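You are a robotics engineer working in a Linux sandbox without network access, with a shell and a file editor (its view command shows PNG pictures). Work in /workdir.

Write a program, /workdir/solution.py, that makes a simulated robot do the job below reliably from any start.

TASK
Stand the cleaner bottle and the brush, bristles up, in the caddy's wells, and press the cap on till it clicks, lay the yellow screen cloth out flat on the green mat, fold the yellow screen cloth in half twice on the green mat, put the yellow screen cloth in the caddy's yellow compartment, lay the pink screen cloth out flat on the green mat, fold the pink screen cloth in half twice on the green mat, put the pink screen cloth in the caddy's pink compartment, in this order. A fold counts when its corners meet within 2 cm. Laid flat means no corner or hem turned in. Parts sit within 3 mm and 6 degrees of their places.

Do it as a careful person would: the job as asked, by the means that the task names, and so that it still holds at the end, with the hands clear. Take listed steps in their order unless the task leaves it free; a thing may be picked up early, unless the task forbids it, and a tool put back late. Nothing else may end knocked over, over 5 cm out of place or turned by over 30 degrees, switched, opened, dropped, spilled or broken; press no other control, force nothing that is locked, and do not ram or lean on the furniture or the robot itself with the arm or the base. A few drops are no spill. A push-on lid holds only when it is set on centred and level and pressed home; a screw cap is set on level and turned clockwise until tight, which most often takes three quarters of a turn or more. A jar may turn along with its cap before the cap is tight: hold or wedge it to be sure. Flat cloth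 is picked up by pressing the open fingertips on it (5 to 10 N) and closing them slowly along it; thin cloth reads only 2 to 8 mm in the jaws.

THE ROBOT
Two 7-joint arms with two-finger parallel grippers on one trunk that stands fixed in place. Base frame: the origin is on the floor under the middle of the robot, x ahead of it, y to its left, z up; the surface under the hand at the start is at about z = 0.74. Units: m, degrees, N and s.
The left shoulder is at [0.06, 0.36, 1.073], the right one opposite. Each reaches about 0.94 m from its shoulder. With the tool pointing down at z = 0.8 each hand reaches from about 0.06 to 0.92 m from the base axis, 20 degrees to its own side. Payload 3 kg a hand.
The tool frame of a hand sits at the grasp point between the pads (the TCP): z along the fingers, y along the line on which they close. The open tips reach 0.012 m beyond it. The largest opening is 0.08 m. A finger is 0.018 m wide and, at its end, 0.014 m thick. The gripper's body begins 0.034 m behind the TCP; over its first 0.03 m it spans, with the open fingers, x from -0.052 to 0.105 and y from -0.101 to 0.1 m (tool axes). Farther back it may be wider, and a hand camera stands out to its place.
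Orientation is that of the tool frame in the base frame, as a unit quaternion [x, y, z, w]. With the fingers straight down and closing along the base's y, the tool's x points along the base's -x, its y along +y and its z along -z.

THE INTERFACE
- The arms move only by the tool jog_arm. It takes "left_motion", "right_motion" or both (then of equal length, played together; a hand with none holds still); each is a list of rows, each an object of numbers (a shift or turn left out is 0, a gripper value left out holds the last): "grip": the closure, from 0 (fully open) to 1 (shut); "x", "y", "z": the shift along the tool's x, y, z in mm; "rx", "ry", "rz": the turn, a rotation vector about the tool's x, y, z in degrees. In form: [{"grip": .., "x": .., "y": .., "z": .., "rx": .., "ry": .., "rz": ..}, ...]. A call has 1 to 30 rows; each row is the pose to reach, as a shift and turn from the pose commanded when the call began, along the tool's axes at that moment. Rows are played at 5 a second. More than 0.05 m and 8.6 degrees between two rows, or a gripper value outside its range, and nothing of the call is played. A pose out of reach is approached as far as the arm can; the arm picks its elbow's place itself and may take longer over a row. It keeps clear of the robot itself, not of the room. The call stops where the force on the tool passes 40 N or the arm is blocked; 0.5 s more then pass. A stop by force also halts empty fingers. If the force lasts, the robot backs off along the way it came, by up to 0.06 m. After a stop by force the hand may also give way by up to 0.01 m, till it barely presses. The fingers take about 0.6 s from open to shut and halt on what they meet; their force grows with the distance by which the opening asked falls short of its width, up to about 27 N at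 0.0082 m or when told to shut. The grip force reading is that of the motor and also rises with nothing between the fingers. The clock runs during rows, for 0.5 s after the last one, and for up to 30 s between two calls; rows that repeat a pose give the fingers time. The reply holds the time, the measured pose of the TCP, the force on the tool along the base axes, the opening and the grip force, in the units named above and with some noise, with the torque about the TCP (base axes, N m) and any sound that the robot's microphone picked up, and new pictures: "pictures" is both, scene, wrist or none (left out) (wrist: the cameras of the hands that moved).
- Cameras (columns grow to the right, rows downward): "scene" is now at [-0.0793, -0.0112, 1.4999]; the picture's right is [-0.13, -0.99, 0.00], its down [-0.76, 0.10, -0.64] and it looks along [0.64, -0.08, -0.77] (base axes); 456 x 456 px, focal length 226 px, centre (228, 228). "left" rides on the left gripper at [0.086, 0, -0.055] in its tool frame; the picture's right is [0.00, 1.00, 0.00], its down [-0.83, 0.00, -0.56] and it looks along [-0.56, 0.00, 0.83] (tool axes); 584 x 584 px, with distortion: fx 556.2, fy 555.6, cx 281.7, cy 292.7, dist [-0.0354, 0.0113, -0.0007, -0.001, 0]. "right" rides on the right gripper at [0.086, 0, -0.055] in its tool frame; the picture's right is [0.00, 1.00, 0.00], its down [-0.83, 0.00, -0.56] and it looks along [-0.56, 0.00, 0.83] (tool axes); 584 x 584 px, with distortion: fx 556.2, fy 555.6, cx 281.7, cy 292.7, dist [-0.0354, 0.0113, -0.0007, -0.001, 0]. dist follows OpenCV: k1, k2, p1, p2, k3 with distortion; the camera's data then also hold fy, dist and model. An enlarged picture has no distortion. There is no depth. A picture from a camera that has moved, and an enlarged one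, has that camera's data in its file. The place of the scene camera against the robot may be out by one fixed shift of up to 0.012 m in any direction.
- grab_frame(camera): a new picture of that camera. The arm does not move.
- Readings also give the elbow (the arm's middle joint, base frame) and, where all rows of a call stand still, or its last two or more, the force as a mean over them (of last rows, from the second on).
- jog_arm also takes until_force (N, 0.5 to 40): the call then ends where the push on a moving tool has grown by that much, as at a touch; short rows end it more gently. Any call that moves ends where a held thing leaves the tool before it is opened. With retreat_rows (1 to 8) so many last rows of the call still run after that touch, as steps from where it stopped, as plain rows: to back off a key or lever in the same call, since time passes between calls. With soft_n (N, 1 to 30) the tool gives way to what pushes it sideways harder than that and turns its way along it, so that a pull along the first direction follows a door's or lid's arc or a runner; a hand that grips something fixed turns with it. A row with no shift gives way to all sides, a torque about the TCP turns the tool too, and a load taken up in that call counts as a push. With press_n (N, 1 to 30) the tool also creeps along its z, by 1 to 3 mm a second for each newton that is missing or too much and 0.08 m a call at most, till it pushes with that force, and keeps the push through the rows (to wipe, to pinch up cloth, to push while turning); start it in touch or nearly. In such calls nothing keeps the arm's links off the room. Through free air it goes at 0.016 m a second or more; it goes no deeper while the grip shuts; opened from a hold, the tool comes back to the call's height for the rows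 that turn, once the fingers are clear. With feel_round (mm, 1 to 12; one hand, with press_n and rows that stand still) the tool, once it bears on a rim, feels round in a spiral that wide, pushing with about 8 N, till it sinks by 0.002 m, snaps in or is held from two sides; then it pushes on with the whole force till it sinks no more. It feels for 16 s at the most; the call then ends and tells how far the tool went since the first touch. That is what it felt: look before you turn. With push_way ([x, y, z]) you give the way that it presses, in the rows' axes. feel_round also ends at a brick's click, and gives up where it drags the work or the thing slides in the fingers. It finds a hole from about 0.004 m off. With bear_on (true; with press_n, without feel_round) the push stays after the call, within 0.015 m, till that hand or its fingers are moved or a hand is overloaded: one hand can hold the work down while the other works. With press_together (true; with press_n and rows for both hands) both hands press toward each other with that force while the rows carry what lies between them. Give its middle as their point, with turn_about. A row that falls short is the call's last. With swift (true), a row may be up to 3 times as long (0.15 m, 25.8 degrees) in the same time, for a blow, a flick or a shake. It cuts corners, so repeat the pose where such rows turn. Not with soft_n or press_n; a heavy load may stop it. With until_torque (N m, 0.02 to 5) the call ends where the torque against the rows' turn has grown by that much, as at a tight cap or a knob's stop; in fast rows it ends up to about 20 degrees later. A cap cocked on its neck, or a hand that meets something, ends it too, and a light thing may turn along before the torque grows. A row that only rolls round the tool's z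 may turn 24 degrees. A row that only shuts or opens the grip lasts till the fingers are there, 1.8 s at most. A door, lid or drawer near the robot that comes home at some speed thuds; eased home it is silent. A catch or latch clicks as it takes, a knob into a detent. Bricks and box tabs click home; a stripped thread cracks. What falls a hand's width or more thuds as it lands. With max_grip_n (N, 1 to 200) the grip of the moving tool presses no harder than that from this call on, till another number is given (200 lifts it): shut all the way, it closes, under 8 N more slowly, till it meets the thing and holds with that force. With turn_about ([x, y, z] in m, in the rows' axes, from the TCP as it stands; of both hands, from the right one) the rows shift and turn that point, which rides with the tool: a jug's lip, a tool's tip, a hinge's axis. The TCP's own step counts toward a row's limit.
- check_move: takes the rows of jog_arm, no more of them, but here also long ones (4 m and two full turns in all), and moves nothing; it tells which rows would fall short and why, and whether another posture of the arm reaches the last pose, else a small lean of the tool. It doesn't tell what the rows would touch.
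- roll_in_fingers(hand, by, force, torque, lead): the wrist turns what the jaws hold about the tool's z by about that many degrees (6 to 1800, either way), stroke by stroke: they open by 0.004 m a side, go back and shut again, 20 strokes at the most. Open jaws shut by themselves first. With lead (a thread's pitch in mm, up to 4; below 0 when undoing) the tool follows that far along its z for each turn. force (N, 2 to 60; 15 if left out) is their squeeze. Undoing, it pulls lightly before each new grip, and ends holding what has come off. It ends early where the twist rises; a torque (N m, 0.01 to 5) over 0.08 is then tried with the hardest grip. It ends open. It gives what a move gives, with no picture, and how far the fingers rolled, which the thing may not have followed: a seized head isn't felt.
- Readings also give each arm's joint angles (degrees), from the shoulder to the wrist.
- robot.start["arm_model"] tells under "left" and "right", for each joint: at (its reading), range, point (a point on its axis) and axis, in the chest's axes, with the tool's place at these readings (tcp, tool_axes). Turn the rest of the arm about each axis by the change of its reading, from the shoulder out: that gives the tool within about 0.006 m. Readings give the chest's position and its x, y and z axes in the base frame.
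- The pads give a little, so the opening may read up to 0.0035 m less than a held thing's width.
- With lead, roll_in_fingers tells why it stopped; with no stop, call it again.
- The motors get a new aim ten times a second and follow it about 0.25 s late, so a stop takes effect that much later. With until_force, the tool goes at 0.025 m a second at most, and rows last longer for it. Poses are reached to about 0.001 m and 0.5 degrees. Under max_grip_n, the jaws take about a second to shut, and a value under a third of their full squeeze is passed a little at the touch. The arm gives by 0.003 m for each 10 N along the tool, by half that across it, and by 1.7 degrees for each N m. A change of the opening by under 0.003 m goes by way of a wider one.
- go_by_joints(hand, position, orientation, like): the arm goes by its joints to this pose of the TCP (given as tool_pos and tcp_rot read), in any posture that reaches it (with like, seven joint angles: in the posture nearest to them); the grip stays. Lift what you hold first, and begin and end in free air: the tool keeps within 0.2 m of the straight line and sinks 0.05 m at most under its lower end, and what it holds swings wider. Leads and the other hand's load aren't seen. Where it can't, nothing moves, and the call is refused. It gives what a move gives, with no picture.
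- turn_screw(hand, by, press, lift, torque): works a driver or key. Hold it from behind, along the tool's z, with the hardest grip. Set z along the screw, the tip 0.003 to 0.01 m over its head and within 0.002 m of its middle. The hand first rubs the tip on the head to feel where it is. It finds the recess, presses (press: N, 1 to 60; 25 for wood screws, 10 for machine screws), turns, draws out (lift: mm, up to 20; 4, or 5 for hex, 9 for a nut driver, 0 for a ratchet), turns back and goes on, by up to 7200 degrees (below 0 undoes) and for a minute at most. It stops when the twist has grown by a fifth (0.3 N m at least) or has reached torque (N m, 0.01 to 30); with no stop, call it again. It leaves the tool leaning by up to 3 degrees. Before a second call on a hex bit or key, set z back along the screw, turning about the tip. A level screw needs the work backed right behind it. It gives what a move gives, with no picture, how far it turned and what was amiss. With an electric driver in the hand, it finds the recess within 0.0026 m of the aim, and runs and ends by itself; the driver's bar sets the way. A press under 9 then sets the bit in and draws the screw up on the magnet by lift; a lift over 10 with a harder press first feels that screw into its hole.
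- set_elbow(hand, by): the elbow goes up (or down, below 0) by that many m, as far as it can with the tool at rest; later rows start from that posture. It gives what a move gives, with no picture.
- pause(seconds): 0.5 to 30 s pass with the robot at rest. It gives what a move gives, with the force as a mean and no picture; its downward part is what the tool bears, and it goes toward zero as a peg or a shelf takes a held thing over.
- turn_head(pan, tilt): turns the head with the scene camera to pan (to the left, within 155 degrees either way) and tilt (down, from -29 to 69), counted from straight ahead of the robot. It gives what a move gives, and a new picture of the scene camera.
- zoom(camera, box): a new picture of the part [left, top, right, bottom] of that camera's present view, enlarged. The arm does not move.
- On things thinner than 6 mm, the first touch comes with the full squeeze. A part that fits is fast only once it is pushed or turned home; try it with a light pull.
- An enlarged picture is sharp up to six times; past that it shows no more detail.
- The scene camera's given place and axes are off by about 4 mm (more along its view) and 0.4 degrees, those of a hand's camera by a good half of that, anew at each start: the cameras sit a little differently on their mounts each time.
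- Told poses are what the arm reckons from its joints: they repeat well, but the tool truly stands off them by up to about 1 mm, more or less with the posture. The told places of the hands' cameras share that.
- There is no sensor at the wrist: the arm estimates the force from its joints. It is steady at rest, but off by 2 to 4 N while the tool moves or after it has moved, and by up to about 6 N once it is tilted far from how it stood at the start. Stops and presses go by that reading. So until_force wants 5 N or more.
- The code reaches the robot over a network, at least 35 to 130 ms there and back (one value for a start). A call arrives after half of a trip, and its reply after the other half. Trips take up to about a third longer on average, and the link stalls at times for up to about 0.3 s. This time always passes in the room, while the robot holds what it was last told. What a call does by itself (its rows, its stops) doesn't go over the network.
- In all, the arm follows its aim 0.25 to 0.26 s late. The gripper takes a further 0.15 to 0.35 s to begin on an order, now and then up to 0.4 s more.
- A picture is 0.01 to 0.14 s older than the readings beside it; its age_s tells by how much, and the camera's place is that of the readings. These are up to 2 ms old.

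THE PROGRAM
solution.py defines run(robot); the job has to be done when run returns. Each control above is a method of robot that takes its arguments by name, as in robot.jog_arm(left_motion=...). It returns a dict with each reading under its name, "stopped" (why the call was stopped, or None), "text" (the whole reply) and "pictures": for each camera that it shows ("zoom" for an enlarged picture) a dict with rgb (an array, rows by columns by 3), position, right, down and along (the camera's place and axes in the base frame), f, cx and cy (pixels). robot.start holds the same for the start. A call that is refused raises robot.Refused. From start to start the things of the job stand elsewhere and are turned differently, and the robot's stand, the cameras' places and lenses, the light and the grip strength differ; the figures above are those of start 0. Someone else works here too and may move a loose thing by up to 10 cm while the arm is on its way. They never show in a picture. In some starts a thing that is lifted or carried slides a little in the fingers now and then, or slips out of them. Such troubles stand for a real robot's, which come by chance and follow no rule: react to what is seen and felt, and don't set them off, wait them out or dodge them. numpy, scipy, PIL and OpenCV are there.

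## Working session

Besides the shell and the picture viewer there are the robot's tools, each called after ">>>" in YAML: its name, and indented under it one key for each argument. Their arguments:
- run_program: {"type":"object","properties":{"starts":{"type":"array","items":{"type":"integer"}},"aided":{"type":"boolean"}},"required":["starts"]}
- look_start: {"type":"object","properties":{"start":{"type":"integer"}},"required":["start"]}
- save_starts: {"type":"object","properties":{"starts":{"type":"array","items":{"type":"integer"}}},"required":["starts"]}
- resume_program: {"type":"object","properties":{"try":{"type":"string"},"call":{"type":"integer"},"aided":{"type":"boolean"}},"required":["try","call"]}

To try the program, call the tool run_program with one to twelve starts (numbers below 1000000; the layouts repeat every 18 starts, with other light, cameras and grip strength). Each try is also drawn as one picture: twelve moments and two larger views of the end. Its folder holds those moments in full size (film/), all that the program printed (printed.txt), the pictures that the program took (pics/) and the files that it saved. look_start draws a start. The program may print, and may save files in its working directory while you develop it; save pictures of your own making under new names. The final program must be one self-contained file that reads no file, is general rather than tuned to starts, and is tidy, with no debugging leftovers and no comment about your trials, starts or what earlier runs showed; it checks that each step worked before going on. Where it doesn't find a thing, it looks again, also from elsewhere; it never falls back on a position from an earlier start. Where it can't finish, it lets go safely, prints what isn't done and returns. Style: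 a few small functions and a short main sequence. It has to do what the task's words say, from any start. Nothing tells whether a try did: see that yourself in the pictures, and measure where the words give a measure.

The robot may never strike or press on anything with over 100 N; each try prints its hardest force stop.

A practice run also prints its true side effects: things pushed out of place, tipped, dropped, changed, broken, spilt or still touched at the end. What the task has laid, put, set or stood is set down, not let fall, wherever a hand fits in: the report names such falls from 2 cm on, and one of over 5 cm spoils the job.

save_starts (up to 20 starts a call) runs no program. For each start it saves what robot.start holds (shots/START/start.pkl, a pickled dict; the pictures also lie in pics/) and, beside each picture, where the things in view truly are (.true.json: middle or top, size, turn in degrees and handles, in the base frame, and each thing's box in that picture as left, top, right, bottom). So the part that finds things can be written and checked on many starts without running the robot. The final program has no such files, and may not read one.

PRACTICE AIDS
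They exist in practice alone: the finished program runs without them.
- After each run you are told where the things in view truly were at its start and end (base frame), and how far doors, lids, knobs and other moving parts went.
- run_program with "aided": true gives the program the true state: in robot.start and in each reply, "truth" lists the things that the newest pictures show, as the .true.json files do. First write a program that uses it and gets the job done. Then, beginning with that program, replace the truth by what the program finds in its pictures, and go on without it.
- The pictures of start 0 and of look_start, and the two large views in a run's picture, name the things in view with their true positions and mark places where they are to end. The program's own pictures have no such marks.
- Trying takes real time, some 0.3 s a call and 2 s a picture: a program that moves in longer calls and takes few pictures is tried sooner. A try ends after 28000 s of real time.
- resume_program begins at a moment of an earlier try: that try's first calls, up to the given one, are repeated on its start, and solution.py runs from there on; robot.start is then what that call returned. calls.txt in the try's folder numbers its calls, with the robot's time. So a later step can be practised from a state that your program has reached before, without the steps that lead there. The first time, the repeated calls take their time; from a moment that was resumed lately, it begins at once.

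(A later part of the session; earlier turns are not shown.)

View /workdir/view/a.png

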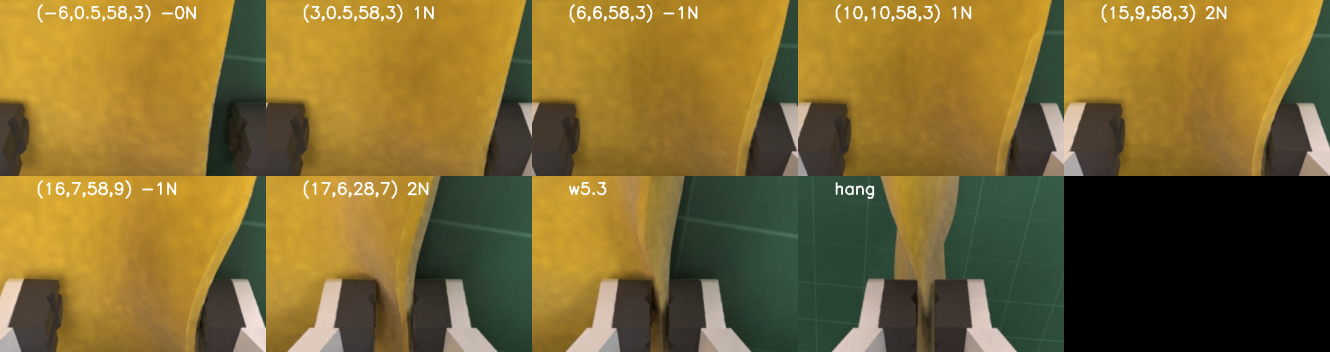

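```bash
cd /workdir; wc -l dev/core.py dev/cam.py dev/things.py dev/cloth.py dev/skills.py dev/fold.py dev/kit.py dev/main.py dev/hooks.py dev/logger.py; cat dev/fold.py
```

```text
  131 dev/core.py
  108 dev/cam.py
  135 dev/things.py
  181 dev/cloth.py
  483 dev/skills.py
  228 dev/fold.py
  148 dev/kit.py
   30 dev/main.py
   86 dev/hooks.py
   27 dev/logger.py
 1557 total


# ---------------------------------------------------------------- folding and putting away

# Courses of the hands: the distance to go until the place where they let go of a crease, and the TCP's height
DESCENT = ((0.2, 0.92), (0.16, 0.87), (0.03, 0.78), (0, TOUCH + 0.01))
IRONING = ((-0.008, TOUCH + 0.025), (-0.024, TOUCH + 0.006), (-0.026, TOUCH + 0.002), (-0.026, TOUCH + 0.008))

# The right hand's course over a wall of the caddy: how far beyond the wall, the TCP's height, the roll
OVER_WALL = ((0.029, 0.94, -35), (0.019, 0.902, -35), (-0.036, 0.885, -30), (-0.096, 0.84, -20), (-0.131, 0.8, -8),
             (-0.144, 0.77, 0), (-0.156, 0.764, 0))


def middle_line(corners, side):
    """Pinches at the middles of a side and of the one opposite."""
    a, b = ((corners[k] + corners[(k + 1) % 4]) / 2 for k in (side, side + 2))
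    return by_hand(*[Spot(end + way * 0.016, heading(way) + 90, np.zeros(2))
                     for end, way in ((a, unit(b - a)), (b, unit(a - b)))])


def first_creases(bench, corners):
    """The middle lines of a flat cloth that the hands can take, the handier one first."""
    lines = [middle_line(corners, side) for side in (0, 1)]
    return sorted(filter(bench.can_hold, lines), key=lambda spots: abs(pair_angle(spots['left'].at, spots['right'].at)))


def fold_course(bench, gap, angles):
    """The pair's angle, the way of the drag and its end that leave a folded cloth within easy reach."""
    courses = []
    for angle, way in angles:
        ahead = way * towards(angle)
        depths = (0.03, -0.19 if ahead[1] > 0.1 else -0.13)
        end = bench.placed([ahead * 0.08] + [perp(ahead) * side * (gap / 2 + 0.016) + ahead * depth
                                             for side in (1, -1) for depth in depths])
        pairs = [pair(end - ahead * back, angle, gap, TOUCH) for back in (0, DESCENT[0][0])]
        if angle:
            pairs.append(pair(end - ahead * 0.045, -angle, SIZE / 2 - 0.032, TOUCH))
        courses.append((max(strain(hand, pose) for poses in pairs for hand, pose in poses.items()), angle, ahead, end))
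    return min(courses, key=lambda course: course[0])[1:]


def fold(bench, name, angles, iron):
    """Lifts the cloth by the middle line in the hands, so that it hangs double, and lays it down. Gives the new crease's side."""
    left, right = bench.pose('left')[:2], bench.pose('right')[:2]
    gap = dist(left, right)
    angle, ahead, end = fold_course(bench, gap, angles)
    note(bench, 'held', bench.width('left'), bench.width('right'), angle, ahead.round(1).tolist())

    def at(back, z):
        return pair(end - ahead * back, angle, gap, z, lean(gap))
    lifted = pair((left + right) / 2, pair_angle(left, right), gap, DESCENT[0][1], lean(gap))
    bench.move(in_turn(lifted, at(*DESCENT[0])), speed=0.12, smooth=4, pictures=P['pics'])
    if len(holding(bench, SIDE)) < 2:
        note(bench, 'LOST', bench.width('left'), bench.width('right'))
        bench.places[name] = let_down(bench)
        return None
    bench.move(in_turn(*[at(*point) for point in DESCENT[1:]]), speed=0.1, smooth=4, pictures=P['pics'])
    snap(bench, 'left', 'down'); snap(bench, 'right', 'down'); now(bench, 'down')
    bench.move({hand: [()] for hand in SIDE}, opening=P['release'])
    bench.move(in_turn(at(0, TOUCH + 0.035)), speed=0.08)
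    snap(bench, 'left', 'up'); now(bench, 'up')
    if iron:
        bench.move({hand: [()] for hand in SIDE}, opening=0.001)
        bench.move(in_turn(*[at(*point) for point in IRONING]), speed=0.04)
    bench.move({hand: [(KEEP, KEEP, TOUCH + 0.08)] for hand in SIDE})
    bench.places[name] = end - ahead * 0.045
    return ahead


def pinch_crease(bench, spots, least):
    """Pinches up a ridge along a middle line. True if the fingers stand apart by the least for all its layers."""
    pinch(bench, spots, 0.06, P['force'], 0.005, 0.005)
    if all(least < bench.width(hand) < 0.009 for hand in spots):
        return True
    note(bench, 'MISS', *[bench.width(hand) for hand in spots])
    put_back(bench, spots, 0.06)
    return False


def ridge_ahead(bench, hand, name):
    """The height of the arch that a hem makes in front of a hand's open fingers, and how far it is off their middle."""
    pose, pic = bench.pose(hand), bench.picture(hand)
    offsets, heights = np.arange(-0.028, 0.0285, 0.001), np.arange(-0.012, 0.03, 0.0005)
    hem = pose[:2] - 0.016 * towards(pose[3]) + offsets[:, None] * towards(pose[3] + 90)
    pixels = project(pic, [(*point, TABLE + z) for z in heights for point in hem]).reshape(len(heights), -1, 2)
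    cloth = colour(cv2.remap(pic['rgb'], pixels.astype(np.float32), None, cv2.INTER_LINEAR), name)
    arch = gaussian_filter1d(heights[np.argmax(cloth, axis=0)], 1.5)
    return arch.max() - (arch[:28].min() + arch[28:].min()) / 2, offsets[np.argmax(arch)]


def take_doubled(bench, name, spots, first):
    """Takes both layers of a doubled cloth by its middle line. True if both hands have them.

    Only at the crease do the layers rise together, so the hand there pinches first. Lifting its pinch
    draws the ridge through to the open hem, where the other hand closes on it without pressing.
    """
    second = other_hand(first)
    if not (hover(bench, spots, 0.06) and pinch_crease(bench, {first: spots[first]}, 0.0033)):
        return False
    for lift in np.arange(0.038, 0.06, 0.005):
        bench.move({first: [(KEEP, KEEP, TOUCH + lift)], second: [(KEEP, KEEP, TOUCH + 0.04)]}, speed=0.06)
        bench.move({first: [(KEEP, KEEP, TOUCH + 0.006)]}, speed=0.06)
        bench.move({second: [(KEEP, KEEP, TOUCH + 0.006)]}, pictures='wrist')
        height, offset = ridge_ahead(bench, second, name)
        snap(bench, second, f'h{height * 1000:.1f} o{offset * 1000:.0f}')
        if height > 0.0075:
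            break
    bench.move({second: [()]}, opening=0.02)
    if height > 0.006 and abs(offset) < 0.007:
        bench.move({second: [()]}, opening=0, max_grip_n=P['grip'])
        snap(bench, second, f'w{bench.width(second) * 1000:.1f}')
        if 0.0038 < bench.width(second) < 0.009:
            return True
    note(bench, 'MISS', bench.width(first), bench.width(second))
    put_back(bench, spots, 0.07)
    return False


def fold_in_half(bench, name, corners):
    """Folds a flat cloth and lays it aslant, so that both hands get at its new middle line. Gives its corners and crease."""
    spots = first_creases(bench, corners)[0]
    show(bench, spots, 'fold1')
    if not (hover(bench, spots, 0.06) and pinch_crease(bench, spots, 0.0009)):
        return None
    crease = fold(bench, name, list(product((-45, 45), (1, -1))), True)
    ring = bench.find_cloth(name, 0.45)
    if crease is not None and has_shape(ring, SIZE / 2, SIZE, 0.005):
        return quad(ring), crease
    return None


def fold_again(bench, name, corners, first_crease):
    """Folds a doubled cloth. Gives the corners and the crease of the packet."""
    for _ in range(5):
        spots = middle_line(corners, int(np.argmax(side_lengths(corners)[:2])))
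        if not bench.can_hold(spots):
            break
        show(bench, spots, 'fold2')
        first = max(SIDE, key=lambda hand: spots[hand].at @ first_crease)
        crease = fold(bench, name, [(0, -1)], False) if take_doubled(bench, name, spots, first) else None
        ring = bench.find_cloth(name, 0.45)
        if crease is not None and has_shape(ring, SIZE / 2, SIZE / 2, 0.0015):
            return quad(ring), crease
        if not has_shape(ring, SIZE / 2, SIZE, 0.013):
            break
        corners = quad(ring)
    return None


def grip_crease(bench, at, yaw):
    """Closes the right hand's fingers on a standing crease without pressing. True if they have all four layers."""
    bench.park('left')
    if not bench.go({'right': (*at, TOUCH + 0.07, yaw, -12, 0)}, opening=0.04, max_grip_n=200):
        return False
    bench.move({'right': [(KEEP, KEEP, TOUCH + 0.02), (KEEP, KEEP, TOUCH + P['low'])]}, speed=0.1)
    snap(bench, 'right', 'down')
    wobble = [bench.pose('right') + (0, 0, 0, 0.6 * (row % 2), 0, 0) for row in range(9)]
    bench.play({'right': wobble}, {'right': np.linspace(0.036, 0.011, 7)})
    bench.move({'right': [(KEEP, KEEP, TOUCH + P['low'] + P['ease'])]})
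    bench.move({'right': [()]}, opening=0, max_grip_n=P['grip'])
    snap(bench, 'right', f"w{bench.width('right') * 1000:.1f}")
    note(bench, 'held', bench.width('right'))
    if bench.width('right') > 0.0043:
        return True
    bench.move({'right': [()]}, opening=0.03)
    bench.move({'right': [(KEEP, KEEP, TOUCH + 0.08)]})
    return False


def take_packet(bench, name, crease):
    """Takes the folded cloth by the middle of its last crease and lifts it till it hangs. True if it is held."""
    for depth in (0.008, 0.005, 0.011):
        ring = bench.find_cloth(name, 0.45)
        if not has_shape(ring, SIZE / 2, SIZE / 2, 0.012):
            break
        corners = quad(ring)
        a, b = max(zip(corners, np.roll(corners, -1, axis=0)), key=lambda side: sum(side) @ crease)
        middle, inward = (a + b) / 2, perp(unit(b - a))
        show(bench, {}, 'take')
        if grip_crease(bench, middle + inward * depth, wrap(heading(inward) + 90, 45)):
            bench.move({'right': [(*(middle + inward * 0.07), 0.85), (*(middle + inward * 0.12), 0.94)]}, speed=0.1, smooth=3)
            return bool(holding(bench, ['right']))
    return False


def lay_over_wall(bench, wall, angle):
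    """Draws the hanging packet over a wall of the caddy and lays it down. The rim strokes its layers together.

    wall: the place on the wall in the caddy's axes; angle: the way from where the packet is to lie to the wall.
    """
    wall, angle = in_caddy(bench.caddy, wall), bench.caddy[2] + angle
    course = [(*(wall + towards(angle) * beyond), z, angle + 90, -12, roll) for beyond, z, roll in OVER_WALL]
    bench.move({'right': course[:1]}, speed=0.12, smooth=4)
    now(bench, 'over')
    note(bench, 'over', bench.width('right'), round(dist(bench.pose('right'), course[0]), 3))
    bench.move({'right': course[1:]}, speed=0.08, smooth=3)
    snap(bench, 'right', 'laid'); now(bench, 'laid')
    bench.move({'right': [()]}, opening=0.02)
    bench.move({'right': [(KEEP, KEEP, 0.9)]})
    return wall - towards(angle) * 0.09


def stow(bench, name, crease):
    """Evens the packet out on the mat and puts it into its compartment. True if it is seen there, still folded."""
    bench.look_at_caddy(0.47, 90, -26)
    if not take_packet(bench, name, crease):
        return False
    bench.places[name] = lay_over_wall(bench, (-0.085, 0.128), -90)
    if not take_packet(bench, name, towards(bench.caddy[2] + 90)):
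        return False
    lay_over_wall(bench, np.add(COMPARTMENTS[name], (0.096, 0.005)), 0)
    ring = bench.cloth_in_caddy(name)
    show(bench, {}, 'stowed'); now(bench, 'stowed')
    walls = in_caddy(bench.caddy, rectangle(COMPARTMENTS[name], 0.104, 0.102))
    if ring is not None and 0.19 < area(ring) / SIZE ** 2 < 0.36 and all(depth_in(walls, point) > 0 for point in ring):
        return True
    fetch_back(bench, name)
    return False


def put_away(bench, name):
    """Lays a cloth flat, folds it twice and stows it. After a step that went wrong it begins anew."""
    for _ in range(P['attempts']):
        half = fold_in_half(bench, name, lay_flat(bench, name))
        packet = half and fold_again(bench, name, *half)
        if packet and stow(bench, name, *packet):
            return
    raise Failed(f'the {name} cloth does not stay neatly folded')
```

```bash
cd /workdir; cat dev/h16.py; cat dev/main.py; cat dev/hooks.py; cat dev/mk2.sh; cat dev/var.sh
```

```text
def tips_pose(edge, inward, yaw, tips, pitch):
    x0, z0, x1, z1 = np.array(tips) / 1000
    tilt = np.arctan2(z1 - z0, x1 - x0)
    at = edge + inward * ((x0 + x1) / 2 - 0.0125 * np.sin(tilt))
    return np.array([*at, TABLE + (z0 + z1) / 2 + 0.0125 * np.cos(tilt) + 0.008 * np.sin(np.radians(abs(pitch))), yaw, pitch, -np.degrees(tilt)]), np.hypot(x1 - x0, z1 - z0)

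def run(robot):
    robot, bench, start, tag = resumed(robot); name = 'yellow'
    P.update(snaps=1); crease = np.array([-1.0, 0]); V = dict(dict(pitch=-12, stow=0), **VAR); print(VAR)
    ring = bench.outline_in(bench.picture('left'), name, np.array([0.51, 0.0])); corners = quad(ring)
    a, b = max(zip(corners, np.roll(corners, -1, axis=0)), key=lambda side: sum(side) @ crease)
    middle, inward = (a + b) / 2, perp(unit(b - a)); yaw = wrap(heading(inward) + 90, 45)
    pose, width = tips_pose(middle, inward, yaw, V['course'][0][:4], V['pitch'])
    bench.park('left'); bench.go({'right': pose + (0, 0, 0.05, 0, 0, 0)}, opening=width, max_grip_n=200); bench.move({'right': [pose]}, speed=0.1)
    for prev, nxt in zip(V['course'], V['course'][1:]):
        rows = [tips_pose(middle, inward, yaw, t, V['pitch']) for t in np.linspace(prev[:4], nxt[:4], nxt[4] + 1)[1:]]
        bench.play({'right': [r[0] + (0, 0, 0, 0.6 * (i % 2), 0, 0) for i, r in enumerate(rows + rows[-1:] * 2)]}, {'right': [r[1] for r in rows]})
        snap(bench, 'right', f"{nxt[:4]} {bench.state['right_ft_force'][2]:.0f}N".replace(', ', ','))
    bench.move({'right': [()]}, opening=0, max_grip_n=P['grip']); snap(bench, 'right', f"w{bench.width('right') * 1000:.1f}"); now(bench, 'shut')
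    bench.move({'right': [(*(middle + inward * 0.07), 0.85, KEEP, KEEP, 0), (*(middle + inward * 0.12), 0.94)]}, speed=0.1, smooth=3); snap(bench, 'right', 'hang'); now(bench, 'hang')
    if V['stow']: lay_over_wall(bench, np.add(COMPARTMENTS[name], (0.096, 0.005)), 0)


# ---------------------------------------------------------------- the job

def put_away_cloths(bench, name, waiting=None):
    bench.other = waiting and move_aside(bench, waiting)
    put_away(bench, name)


def run(robot):
    robot = Logged(robot)
    vary(robot)
    bench = Bench(robot)
    steps = [('finding the mat and the caddy', Bench.find_bearings),
             ('standing the bottle in its well', stand_in_well, BOTTLE),
             ('standing the brush in its well', stand_in_well, BRUSH),
             ('pressing the cap on', press_cap_on),
             ('folding the yellow cloth and putting it away', put_away_cloths, 'yellow', 'pink'),
             ('folding the pink cloth and putting it away', put_away_cloths, 'pink')]
    try:
        while steps:
            _, step, *arguments = steps[0]
            step(bench, *arguments)
            note(bench, 'DONE', steps[0][0][:24], round(bench.state['time']))
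            dump(bench)
            steps.pop(0)
    except (Failed, robot.Refused) as trouble:
        print(f'Stopped: {trouble}. Not done:', '; '.join(step[0] for step in steps))
    show(bench, {}, 'end')
    bench.move({hand: [(KEEP, KEEP, max(bench.pose(hand)[2], 1.0))] for hand in SIDE}, opening=0.08)

def truth(r, name):
    for a in (r.get('truth') or []) if isinstance(r, dict) else (r or []):
        if a['name'] == name: return a
def note(bench, *a):
    bench.robot.note(*a)
_S = {'n': 0}
def seen(bench, name, ring, plan=None):
    if ring is None: return
    show(bench, {}, '')
    plan, found = plan or bench.plan, tips(ring)
    im = np.ascontiguousarray(plan.rgb[..., ::-1])
    px = lambda p: tuple(int(v) for v in plan.pixels(np.asarray(p)[:2])[0])
    for q in ring[::2]: cv2.circle(im, px(q), 0, (255, 255, 255), -1)
    t = truth(bench.robot.last_truth, name + ' screen cloth')
    if t:
        for k in t['own_corners']: cv2.circle(im, px(k), 6, (0, 0, 255), 2)
    for tip in found:
        if tip.corner > 0.2: cv2.putText(im, f'{tip.corner:.1f}', px(tip.at), 0, 0.7, (255, 255, 255), 2)
    Q = quad(ring)
    D = t and sorted(round(1000 * np.linalg.norm(np.subtract(a, b))) for a, b in combinations(t['own_corners'], 2))
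    bench.robot.note('shape', _S['n'], name, t and t['lies_open'], D, (side_lengths(Q) * 1000).round().astype(int).tolist(), round(misfit(ring, Q) * 1000))
    _S.update(im=im, px=px, name=name, c=(ring.min(0) + ring.max(0)) / 2, txt=f"{t['lies_open'] if t else ''} a{area(ring) / SIZE ** 2:.2f} m{misfit(ring, Q) * 1000:.0f}")
    bench.robot.note('seen', _S['n'], name, _S['txt'], t and t['own_corners'], side_lengths(Q).round(3).tolist(), round(bench.state['time']))
    np.save(f'ring{_S["n"]}.npy', ring)
def show(bench, spots, text):
    if 'im' not in _S: return
    im, px = _S.pop('im'), _S['px']
    for h, s in spots.items():
        d = towards(s.across) * 0.028
        cv2.line(im, px(s.at - d), px(s.at + d), (255, 0, 0) if h == 'left' else (255, 255, 0), 4)
    u, v = np.clip(px(_S['c']), 240, im.shape[0] - 240)
    im = np.ascontiguousarray(im[v - 240:v + 240, u - 240:u + 240][::-1, ::-1]) if False else np.ascontiguousarray(im[v - 240:v + 240, u - 240:u + 240])
    cv2.putText(im, _S['txt'] + ' ' + text, (5, 470), 0, 0.9, (255, 255, 255), 2)
    cv2.imwrite(f'o{_S["n"]}.jpg', im)
    bench.robot.note('act', _S['n'], text)
    _S['n'] += 1
MATS = {0:(.657,-.225),1:(.557,-.075),2:(.657,-.175),3:(.607,-.075),4:(.607,-.125),5:(.707,-.075),6:(.657,-.125),7:(.507,-.075),8:(.657,-.175),9:(.607,-.125),10:(.607,-.025),11:(.607,-.125),12:(.657,-.025),13:(.707,-.075),14:(.557,-.075),15:(.657,-.075),16:(.607,-.025),17:(.557,-.175)}
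def resumed(robot):
    """Bench for a resumed try; KNOWN is generated by dev/known.py."""
    robot = Logged(robot); bench = Bench(robot)
    p = np.r_[robot.start['left_tool_pos'], robot.start['right_tool_pos'], robot.start['time'] * 0.01]
    k = min(KNOWN, key=lambda k: np.abs(np.array(k['key']) - p).sum())
    mx, my = MATS[k['start'] % 18]
    bench.mat = (mx - 0.25, mx + 0.25, my + 0.585); bench.caddy = np.array([*k['caddy'][:2], k['caddy'][2] + 90])
    bench.errors = {h: np.array(e) for h, e in k['errors'].items()}
    note(bench, 'errors', k['errors']); note(bench, 'caddy', k['caddy'])
    return robot, bench, k['start'], k['tag']

NAMES = {'bottle': 'screen cleaner bottle', 'brush': 'dusting brush', 'cap': 'bottle cap'}
def check(bench, tag, found):
    o = []
    for k, foot in found.items():
        t = truth(bench.robot.last_truth, NAMES[k])
        o.append(f"{k} {((foot[:2] - t['centre'][:2]) * 1000).round(1).tolist()} z{t['foot_top_z'][0]} t{t['tilt']}" if t else f'{k} {foot.round(3).tolist()}')
    c = truth(bench.robot.last_truth, 'cleaning caddy')
    if c and tag == 'survey': o.append(f"caddy {((bench.caddy - (*c['centre'][:2], c['yaw'] + 90)) * (1000, 1000, 1)).round(1).tolist()}")
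    note(bench, tag, ' '.join(o))

def dump(bench):
    if bench.errors and 'dumped' not in _S:
        _S['dumped'] = 1
        note(bench, 'errors', {h: e.round(5).tolist() for h, e in bench.errors.items()}); note(bench, 'mat', np.round(bench.mat, 3).tolist())

_K = [0]
def snap(bench, cam, tag):
    if not P.get('snaps'): return
    im = bench.robot.grab_frame(camera=cam)['pictures'][cam]['rgb']
    im = np.ascontiguousarray(im[P.get("v0", 290):P.get("v0", 290) + 294, 60:504, ::-1]).astype(np.uint8)
    cv2.putText(im, tag, (60, 30), 0, 0.9, (255, 255, 255), 2)
    cv2.imwrite(f's{_K[0]}.png', im); _K[0] += 1
_R = []
def draw(bench):
    if not P.get('draw'): return
    if not _R: _R.append(np.random.default_rng(int(abs(bench.robot.start['left_tool_pos'][0] * 1e5 + bench.robot.start['right_tool_pos'][1] * 1e4))))
    V = {k: v[_R[0].integers(len(v))] for k, v in P['draw'].items()}
    P.update(V); note(bench, 'draw', _json.dumps(V))

def now(bench, tag):
    if not P.get('snaps'): return
    bench.robot.grab_frame(camera='scene')
    t = truth(bench.robot.last_truth, _S.get('name', 'yellow') + ' screen cloth')
    if not t: return
    K = np.array(t['own_corners'])
    note(bench, 'now', tag, max(round(1000 * np.linalg.norm(K[i] - K[j])) for i, j in combinations(range(4), 2)), str(((K - K.mean(0)) * 1000).round().astype(int).tolist()).replace(' ', ''), 'top', t['top_z'],
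          [(round(bench.state[h + '_ft_force'][2]), round((bench.state[h + '_tool_pos'][2] - TOUCH) * 1000), round(bench.width(h) * 1000, 1)) for h in SIDE])
#!/bin/bash
cd /workdir/dev; cat core.py cam.py things.py cloth.py skills.py fold.py kit.py logger.py hooks.py "$@" > ../solution.py; python3 -m py_compile ../solution.py; date
#!/bin/bash
# var.sh "dict(...)" experiment.py
cd /workdir/dev; echo "
VAR = $1" > var_gen.py; ./mk2.sh known_gen.py var_gen.py $2
```

```bash
cd /workdir; cat dev/core.py dev/cam.py dev/cloth.py
```

```text
from collections import namedtuple
from itertools import combinations, permutations, product

import numpy as np
import cv2
from scipy.ndimage import gaussian_filter1d, map_coordinates, maximum_filter1d
from scipy.optimize import minimize
from scipy.spatial.transform import Rotation as Rot

TABLE = 0.74
TOUCH = TABLE + 0.0125      # TCP height at which the fingertips meet the mat
SIDE = {'left': 1, 'right': -1}
KEEP = float('nan')
GIVE = 0.00035      # of a pressing arm, in m per N


class Failed(Exception):
    """A step that could not be done."""


def other_hand(hand):
    return 'left' if hand == 'right' else 'right'


def unit(v):
    return v / (np.linalg.norm(v, axis=-1, keepdims=True) + 1e-12)


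def cross(a, b):
    return a[..., 0] * b[..., 1] - a[..., 1] * b[..., 0]


def perp(v):
    return np.array([-v[1], v[0]])


def heading(v):
    return np.degrees(np.arctan2(v[1], v[0]))


def towards(angle):
    return np.array([np.cos(np.radians(angle)), np.sin(np.radians(angle))])


def wrap(angle, middle=0.0, period=360.0):
    return (angle - middle + period / 2) % period - period / 2 + middle


def dist(a, b):
    return float(np.linalg.norm(np.asarray(a)[:2] - np.asarray(b)[:2]))


def attitude(yaw, pitch=0.0, roll=0.0):
    """Fingers down, the hand camera looking towards yaw; pitch leans the hand over to the camera's side."""
    return Rot.from_euler('ZYX', [yaw, -pitch, roll], degrees=True) * Rot.from_quat([0, 1, 0, 0])


class Arms:
    """Moves the hands through poses (x, y, z, yaw, pitch, roll) in the base frame."""

    def __init__(self, robot):
        self.robot, self.state, self.sounds = robot, robot.start, ''
        self.aims = {hand: self.measured(hand) for hand in SIDE}

    def measured(self, hand):
        turn = Rot.from_quat(self.state[hand + '_tcp_rot']) * Rot.from_quat([0, 1, 0, 0]).inv()
        yaw, pitch, roll = turn.as_euler('ZYX', degrees=True)
        return np.array([*self.state[hand + '_tool_pos'], wrap(yaw, -80 * SIDE[hand]), -pitch, roll])

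    def pose(self, hand):
        return self.aims[hand].copy()

    def width(self, hand):
        return self.state[hand + '_width']

    def play(self, paths, openings=None, **options):
        """One call through a pose a row. Rows count from the commanded pose, so that is kept track of."""
        for hand, path in paths.items():
            origin, back = self.aims[hand][:3], attitude(*self.aims[hand][3:]).inv()
            steps = [(*back.apply(q[:3] - origin) * 1000, *(back * attitude(*q[3:])).as_rotvec(degrees=True)) for q in path]
            rows = options[hand + '_motion'] = [dict(zip(('x', 'y', 'z', 'rx', 'ry', 'rz'), map(float, s))) for s in steps]
            for row, opening in zip(rows, (openings or {}).get(hand, ())):
                row.update({} if opening is None else {'grip': float(np.clip(1 - opening / 0.08, 0, 1))})
        self.state = self.robot.jog_arm(**{name: value for name, value in options.items() if value is not None})
        self.sounds += str(self.state.get('heard') or '')
        for hand in SIDE:
            aim, now = np.array(paths[hand][-1] if hand in paths else self.aims[hand]), self.measured(hand)
            if 'press_n' in options or options.get('pictures') or hand not in paths:
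                aim[:3] = now[:3] - (0, 0, GIVE * options.get('press_n', 0) * (hand in paths))
            astray = np.linalg.norm(aim[:3] - now[:3]) > 0.009 or abs(aim[3:] - now[3:]).max() > 2
            self.aims[hand] = now if astray or self.state['stopped'] and hand in paths else aim
        return self.state

    def move(self, goals, speed=0.23, smooth=1, opening=None, pictures=None, **options):
        """goals: hand -> waypoints, KEEP or a missing value holding the last. smooth averages rows against swinging."""
        ways, most = {}, max(map(len, goals.values()))
        for hand, points in goals.items():
            way = [self.pose(hand)]
            for point in [*points, *[()] * (most - len(points))]:
                q = np.r_[point, [KEEP] * (6 - len(point))]
                way.append(np.where(np.isnan(q), way[-1], q))
            ways[hand] = np.array(way)
        steps = [np.diff(way, axis=0) for way in ways.values()]
        seconds = np.max([np.maximum(np.linalg.norm(d[:, :3], axis=1) / speed, np.linalg.norm(d[:, 3:], axis=1) / 38)
                          for d in steps], axis=0)
        knots = np.r_[0, np.cumsum(seconds + 1e-6)]
        times = np.linspace(0, knots[-1], int(np.ceil(knots[-1] / 0.2)) + 1)[1:]
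        paths, still = {}, 2 if pictures else 0
        for hand, way in ways.items():
            path = np.array([np.interp(times, knots, column) for column in way.T]).T
            path = np.vstack([way[:1]] * (smooth - 1) + [path] + [way[-1:]] * (smooth - 1 + still))
            paths[hand] = np.array([path[i:i + smooth].mean(axis=0) for i in range(len(path) - smooth + 1)])
        count = len(times) + smooth - 1 + still
        for first in range(0, count, 30):
            reply = self.play({hand: path[first:first + 30] for hand, path in paths.items()}, dict.fromkeys(paths, [opening] * 30),
                              pictures=pictures if first + 30 >= count else None, **options)
            if reply['stopped']:
                break
        return reply

    def is_at(self, hand, pose):
        off = np.nan_to_num(self.pose(hand)[:len(pose)] - pose)
        return np.linalg.norm(off[:3]) < 0.006 and all(abs(off[3:]) < 4)

    def go(self, poses, **options):
        """Takes the hands to their poses, one after the other if they get in each other's way. True if they are there."""
        self.move({hand: [pose] for hand, pose in poses.items()}, **options)
        for hand in [*poses, *poses]:
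            if not self.is_at(hand, poses[hand]):
                self.move({hand: [poses[hand]]}, **options)
        return all(self.is_at(hand, pose) for hand, pose in poses.items())


# ---------------------------------------------------------------- pictures

def axes(pic):
    return np.array([pic['right'], pic['down'], pic['along']])


def lens(pic):
    matrix = np.array([[pic['f'], 0, pic['cx'] - 0.5], [0, pic.get('fy') or pic['f'], pic['cy'] - 0.5], [0, 0, 1]])
    return matrix, np.array(pic['dist'] if pic.get('dist') is not None else [0] * 5, float)


def project(pic, points):
    """Pixels of points of the base frame; those far outside the view are put just outside it."""
    local = (np.reshape(points, (-1, 3)) - pic['position']) @ axes(pic).T
    local = np.clip(local / np.maximum(local[:, 2:], 1e-3), -1.5, 1.5)
    return cv2.projectPoints(local, np.zeros(3), np.zeros(3), *lens(pic))[0][:, 0]


def on_plane(pic, pixels, z):
    flat = cv2.undistortPoints(np.reshape(pixels, (-1, 1, 2)).astype(float), *lens(pic))[:, 0]
    rays = np.c_[flat, np.ones(len(flat))] @ axes(pic)
    return (pic['position'] + rays * (z - pic['position'][2]) / rays[:, 2:])[:, :2]


class Plan:
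    """A picture redrawn as seen from straight above, true to scale at height z; rows run along x, columns along y."""

    def __init__(self, pic, centre, half, z=TABLE, step=0.001):
        self.origin, self.step = np.asarray(centre[:2]) - half, step
        size = int(2 * half / step)
        coarse = np.arange(0, size + 8, 8) * step
        grid = np.stack(np.meshgrid(coarse + self.origin[0], coarse + self.origin[1], z, indexing='ij'), axis=-1)
        pixels = project(pic, grid).reshape(len(coarse), len(coarse), 2).astype(np.float32)
        pixels = cv2.warpAffine(pixels, np.eye(2, 3) * 8, (size, size))
        self.rgb = cv2.remap(pic['rgb'], pixels, None, cv2.INTER_LINEAR)

    def points(self, pixels):
        return np.reshape(pixels, (-1, 2))[:, ::-1] * self.step + self.origin

    def pixels(self, points):
        return np.round((np.reshape(points, (-1, 2)) - self.origin) / self.step)[:, ::-1].astype(np.int32)

    def outlines(self, mask):
        """The outlines of a mask, the largest first."""
        found = cv2.findContours(mask, cv2.RETR_EXTERNAL, cv2.CHAIN_APPROX_NONE)[0]
        return [self.points(c) for c in sorted(found, key=cv2.contourArea, reverse=True)]


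def colour(rgb, name):
    r, g, b = cv2.split(cv2.GaussianBlur(rgb.astype(np.float32), (0, 0), 0.9) + 1)
    rg, rb, bg = (r - g) / (r + g), (r - b) / (r + b), (b - g) / (b + g)
    mask = {'yellow': (rg > -0.06) & (rg < 0.2) & (rb > 0.16) & (bg < -0.11) & (r > 25),
            'pink': (rg > 0.09) & (bg > -0.04) & (r > 25),
            'wood': (rg > 0.08) & (rg < 0.22) & (bg < -0.08) & (bg > -0.3) & (r > 25) & (r < 165),
            'green': (rg < -0.1) & (bg < -0.02),
            'blue': (rb < -0.15) & (bg > 0.07)}[name]
    return mask.astype(np.uint8)


def disc(size):
    return cv2.getStructuringElement(cv2.MORPH_ELLIPSE, (size, size))


def mat_marks(plan):
    """The mat's ruling with the shading taken out, and where the bare mat is."""
    grey = np.log(plan.rgb.astype(np.float32) @ [0.5, 0.3, 0.2] + 8)
    marks = cv2.GaussianBlur(grey, (0, 0), 1.3) - cv2.GaussianBlur(grey, (0, 0), 5)
    bare = cv2.erode(colour(cv2.medianBlur(plan.rgb, 7), 'green'), np.ones((41, 41), np.uint8))
    return np.clip(100 + marks * 1000, 0, 255).astype(np.uint8), bare


def mount_effect(pic, points):
    """How points seen on the table shift with a shift and a turn of the camera along its own axes."""
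    rays = np.c_[points, np.full(len(points), TABLE)] - pic['position']
    moves = np.concatenate([np.tile(axes(pic), (len(rays), 1, 1)), np.cross(axes(pic), rays[:, None])], axis=1)
    return (moves - rays[:, None] * moves[..., 2:] / rays[:, None, 2:])[..., :2].transpose(0, 2, 1)


def mount_errors(views, centre):
    """The errors of the hand cameras' mounts that make all views (hand, picture) of the mat agree."""
    plans = [Plan(pic, centre, 0.25) for _, pic in views]
    marks = [mat_marks(plan) for plan in plans]
    effects, misses = [np.zeros((0, 12))], [np.zeros(0)]
    for i, j in combinations(range(len(views)), 2):
        first = cv2.goodFeaturesToTrack(marks[i][0], 40, 0.1, 30, mask=marks[i][1] & marks[j][1], blockSize=9)
        if first is None:
            continue
        second = cv2.calcOpticalFlowPyrLK(marks[i][0], marks[j][0], first, None, winSize=(25, 25), maxLevel=1)[0]
        a, b = plans[i].points(first), plans[j].points(second)
        effect = np.zeros((len(a), 2, 2, 6))
        effect[:, :, int(views[i][0] == 'right')] += mount_effect(views[i][1], a)
        effect[:, :, int(views[j][0] == 'right')] -= mount_effect(views[j][1], b)
        effects.append(effect.reshape(-1, 12))
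        misses.append((b - a).ravel())
    spread = np.tile(np.repeat([0.002, 0.004], 3), 2)
    effect, miss = np.vstack(effects) * spread, np.concatenate(misses)
    errors = np.zeros(12)
    for scale in (0.004, 0.002, 0.001, 0.0007):
        weight = 1 / (1 + ((effect @ errors - miss) / scale) ** 2) / 0.002 ** 2
        errors = np.linalg.solve(effect.T * weight @ effect + np.eye(12), effect.T * weight @ miss)
    return dict(zip(SIDE, (errors * spread).reshape(2, 6)))


def corrected(pic, error):
    turned = Rot.from_rotvec(error[3:] @ axes(pic)).apply(axes(pic))
    return {**pic, 'position': pic['position'] + error[:3] @ axes(pic), **dict(zip(('right', 'down', 'along'), turned))}


# ---------------------------------------------------------------- reading a cloth's outline

SIZE = 0.295        # side of a cloth
SPAN = 0.056        # opening with which one layer is pinched up
P = dict(low=0.004, ease=0.003, crest=0.014, release=0.02, roll=4, force=10, over=0.01, h=0.028, tilt=21, fwd=0.05, ajar=0.013, grip=20, pics=None, kitpics=None, rounds=36, slack=0.0004, ftol=0.0105, attempts=3, iron1=1, cap=1000)
STEP = 0.002        # spacing of an outline's points

Tip = namedtuple('Tip', 'index at edges runs corner')
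Spot = namedtuple('Spot', 'at across shift')
Hold = namedtuple('Hold', 'worth spots body corner_hand length')


def area(ring):
    return cross(ring, np.roll(ring, -1, axis=0)).sum() / 2


def centre_of(ring):
    weights = cross(ring, np.roll(ring, -1, axis=0))
    return weights @ (ring + np.roll(ring, -1, axis=0)) / (3 * weights.sum())


def evened(outline):
    """The outline smoothed, counter-clockwise and in even steps."""
    ring = gaussian_filter1d(outline if area(outline) > 0 else outline[::-1], 1.5, axis=0, mode='wrap')
    ring = np.vstack([ring, ring[:1]])
    length = np.r_[0, np.cumsum(np.linalg.norm(np.diff(ring, axis=0), axis=1))]
    return np.array([np.interp(np.arange(0, length[-1], STEP), length, column) for column in ring.T]).T


def largest(plan, mask):
    """The outline of a mask's largest patch, if that is large enough for a cloth."""
    return next((evened(outline) for outline in plan.outlines(mask)[:1] if abs(area(outline)) > 0.003), None)


def depth_in(ring, point):
    """How far a point lies inside an outline; below zero outside."""
    return cv2.pointPolygonTest(ring.astype(np.float32), (float(point[0]), float(point[1])), True)


def stretch_of(ring, first, last):
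    way = 1 if last >= first else -1
    return ring[np.arange(first, last + way, way) % len(ring)]


def bow(part):
    """How far the points of a piece of outline lie to the left of its chord."""
    return cross(unit(part[-1] - part[0]), part - part[0])


def straight_run(ring, index, way):
    """How far the outline goes on from a tip without a marked bend."""
    for count in range(16, 220, 2):
        part = stretch_of(ring, index + 8 * way, index + count * way)
        turn = unit(part[-1] - part[-7]) @ unit(part[-1] - part[0])
        if abs(bow(part)).max() > 0.003 + 0.05 * count * STEP or (turn < 0.7 and abs(bow(part)).max() > 0.007):
            break
    return (count - 6) * STEP


def tips(ring):
    """The outline's convex points; corner tells from 0 to 1 how much one looks like a corner of the cloth."""
    def bend(count):
        before, after = ring - np.roll(ring, count, axis=0), np.roll(ring, -count, axis=0) - ring
        return np.degrees(np.arctan2(cross(before, after), (before * after).sum(axis=1)))
    turn = (bend(6) + bend(11) + bend(16)) / 3
    found = []
    for i in np.flatnonzero((turn > 28) & (turn == maximum_filter1d(turn, 25, mode='wrap'))):
        sides = [stretch_of(ring, i + 9 * way, i + 30 * way) for way in (-1, 1)]
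        edges = [unit(side[-1] - side[0]) for side in sides]
        angle = np.degrees(np.arccos(np.clip(edges[0] @ edges[1], -1, 1)))
        meet = sides[0][0] + edges[0] * cross(sides[1][0] - sides[0][0], edges[1]) / (cross(*edges) + 1e-9)
        crooked = sum(abs(bow(side)).max() for side in sides)
        corner = np.exp(-((angle - 90) / 24) ** 2 - (dist(meet, ring[i]) / 0.028) ** 2) / (1 + (crooked / 0.005) ** 2)
        found.append(Tip(i, meet if corner > 0.3 else ring[i], edges, [straight_run(ring, i, way) for way in (-1, 1)], corner))
    return found


def hem_spot(at, inward):
    """A pinch across a hem. The inner finger stands still and the outer one draws the hem towards it."""
    return Spot(at + inward * (SPAN / 2 + P['over']), heading(inward), inward * SPAN / 2)


def widened(spot, span):
    return Spot(spot.at + spot.shift * (span / SPAN - 1), spot.across, spot.shift * span / SPAN)


def corner_spot(tip, side):
    edge = tip.edges[side]
    return hem_spot(tip.at + 0.014 * edge, perp(edge) * (1 if side else -1))


def edge_spot(ring, index):
    part = stretch_of(ring, index - 8, index + 8)
    return hem_spot(part[8], perp(unit(part[-1] - part[0])))


def tip_spots(tip):
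    """Ways to take hold at a tip. Flat cloth only rises between fingers that close along its threads."""
    if tip.corner > 0.3:
        return [corner_spot(tip, side) for side in (0, 1)]
    inward = unit(tip.edges[0] + tip.edges[1])
    return [Spot(tip.at + 0.028 * inward, heading(inward) + 90, np.zeros(2))]


def by_hand(*spots):
    return dict(zip(SIDE, sorted(spots, key=lambda spot: -spot.at[1])))


def on_cloth(ring, spot):
    return depth_in(ring, spot.at + spot.shift * 1.2) > 0


def corner_holds(ring, found):
    """Two-hand holds at both corners of a hem."""
    for a, b in permutations([tip for tip in found if tip.corner > 0.12], 2):
        hem = stretch_of(ring, a.index, a.index + (b.index - a.index) % len(ring))
        length, waves = len(hem) * STEP, bow(hem)
        if 0.24 < length < SIZE + 0.035 and dist(a.at, b.at) > 0.2 and -0.022 < waves.min() and waves.max() < 0.045:
            first, second = corner_spot(a, 1), corner_spot(b, 0)
            worth = 3 * np.sqrt(a.corner * b.corner) * np.exp(-((length - SIZE) / 0.05) ** 2) / (1 + np.ptp(waves) / 0.04)
            yield Hold(worth, by_hand(first, second), unit(first.shift + second.shift), None, SIZE - 0.028)


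def hem_holds(ring, found):
    """Two-hand holds on a hem: at one of its corners, and as far along it as it lies open."""
    for tip, side in product(found, (0, 1)):
        first, way = corner_spot(tip, side), 2 * side - 1
        if tip.runs[side] < SIZE + 0.02 and on_cloth(ring, first):
            for reach in np.arange(min(tip.runs[side] - 0.025, 0.25), 0.115, -0.02):
                second = edge_spot(ring, tip.index + way * int(reach / STEP))
                spots = by_hand(first, second)
                hand = 'left' if spots['left'] is first else 'right'
                if on_cloth(ring, second):
                    yield Hold((0.1 + 0.9 * tip.corner) * (reach / 0.24) ** 1.5, spots, unit(first.shift), hand, reach)


def cross_holds(ring, found):
    """Two-hand holds at far ends. Opposite corners would only double the cloth into a triangle."""
    for a, b in permutations(found, 2):
        length = dist(a.at, b.at)
        seconds = tip_spots(b) if length < 0.36 else [edge_spot(ring, b.index + count) for count in (-40, 40)]
        for first, second in product(tip_spots(a), seconds):
            if dist(first.at, second.at) > 0.2:
                yield Hold(min(length, 0.36) * (0.3 + 0.5 * a.corner) * (0.8 + 0.2 * b.corner), by_hand(first, second), None, None, 0.34)


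def quad(ring):
    """Corners, counter-clockwise, of the four straight sides that fit an outline."""
    box = cv2.boxPoints(cv2.minAreaRect(ring.astype(np.float32))).astype(float)
    box = box if area(box) > 0 else box[::-1]
    lines = []
    for a, b in zip(box, np.roll(box, -1, axis=0)):
        along = unit(b - a)
        part, depth = (ring - a) @ along / dist(a, b), cross(along, ring - a)
        near = ring[(part > 0.1) & (part < 0.9) & (depth < 0.4 * abs(cross(along, box - a)).max())]
        near = near if len(near) > 5 else np.array([a, b])
        lines.append(cv2.fitLine(near.astype(np.float32) * 1000, cv2.DIST_L1, 0, 0.01, 0.001).ravel())
    return np.array([(p[2:] + p[:2] * cross(q[2:] - p[2:], q[:2]) / cross(p[:2], q[:2])) / 1000
                     for p, q in zip(np.roll(lines, 1, axis=0), lines)])


def side_lengths(corners):
    return np.linalg.norm(np.roll(corners, -1, axis=0) - corners, axis=1)


def misfit(ring, corners):
    """How far an outline strays from a four-sided figure, a missing corner included."""
    stray = max(abs(depth_in(corners, point)) for point in ring[::2])
    return max(stray, *(np.linalg.norm(ring - corner, axis=1).min() for corner in corners))


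def has_shape(ring, short, long, under):
    """Whether an outline is a rectangle of that size. A layer that sticks out adds to a side, a pleat takes from it."""
    if ring is None:
        return False
    corners = quad(ring)
    sides = side_lengths(corners).reshape(2, 2)
    excess = sides[:, np.argsort(sides.sum(axis=0))] - (short, long)
    return misfit(ring, corners) < max(0.01, under) and -under < excess.min() and excess.max() < 0.0145
```

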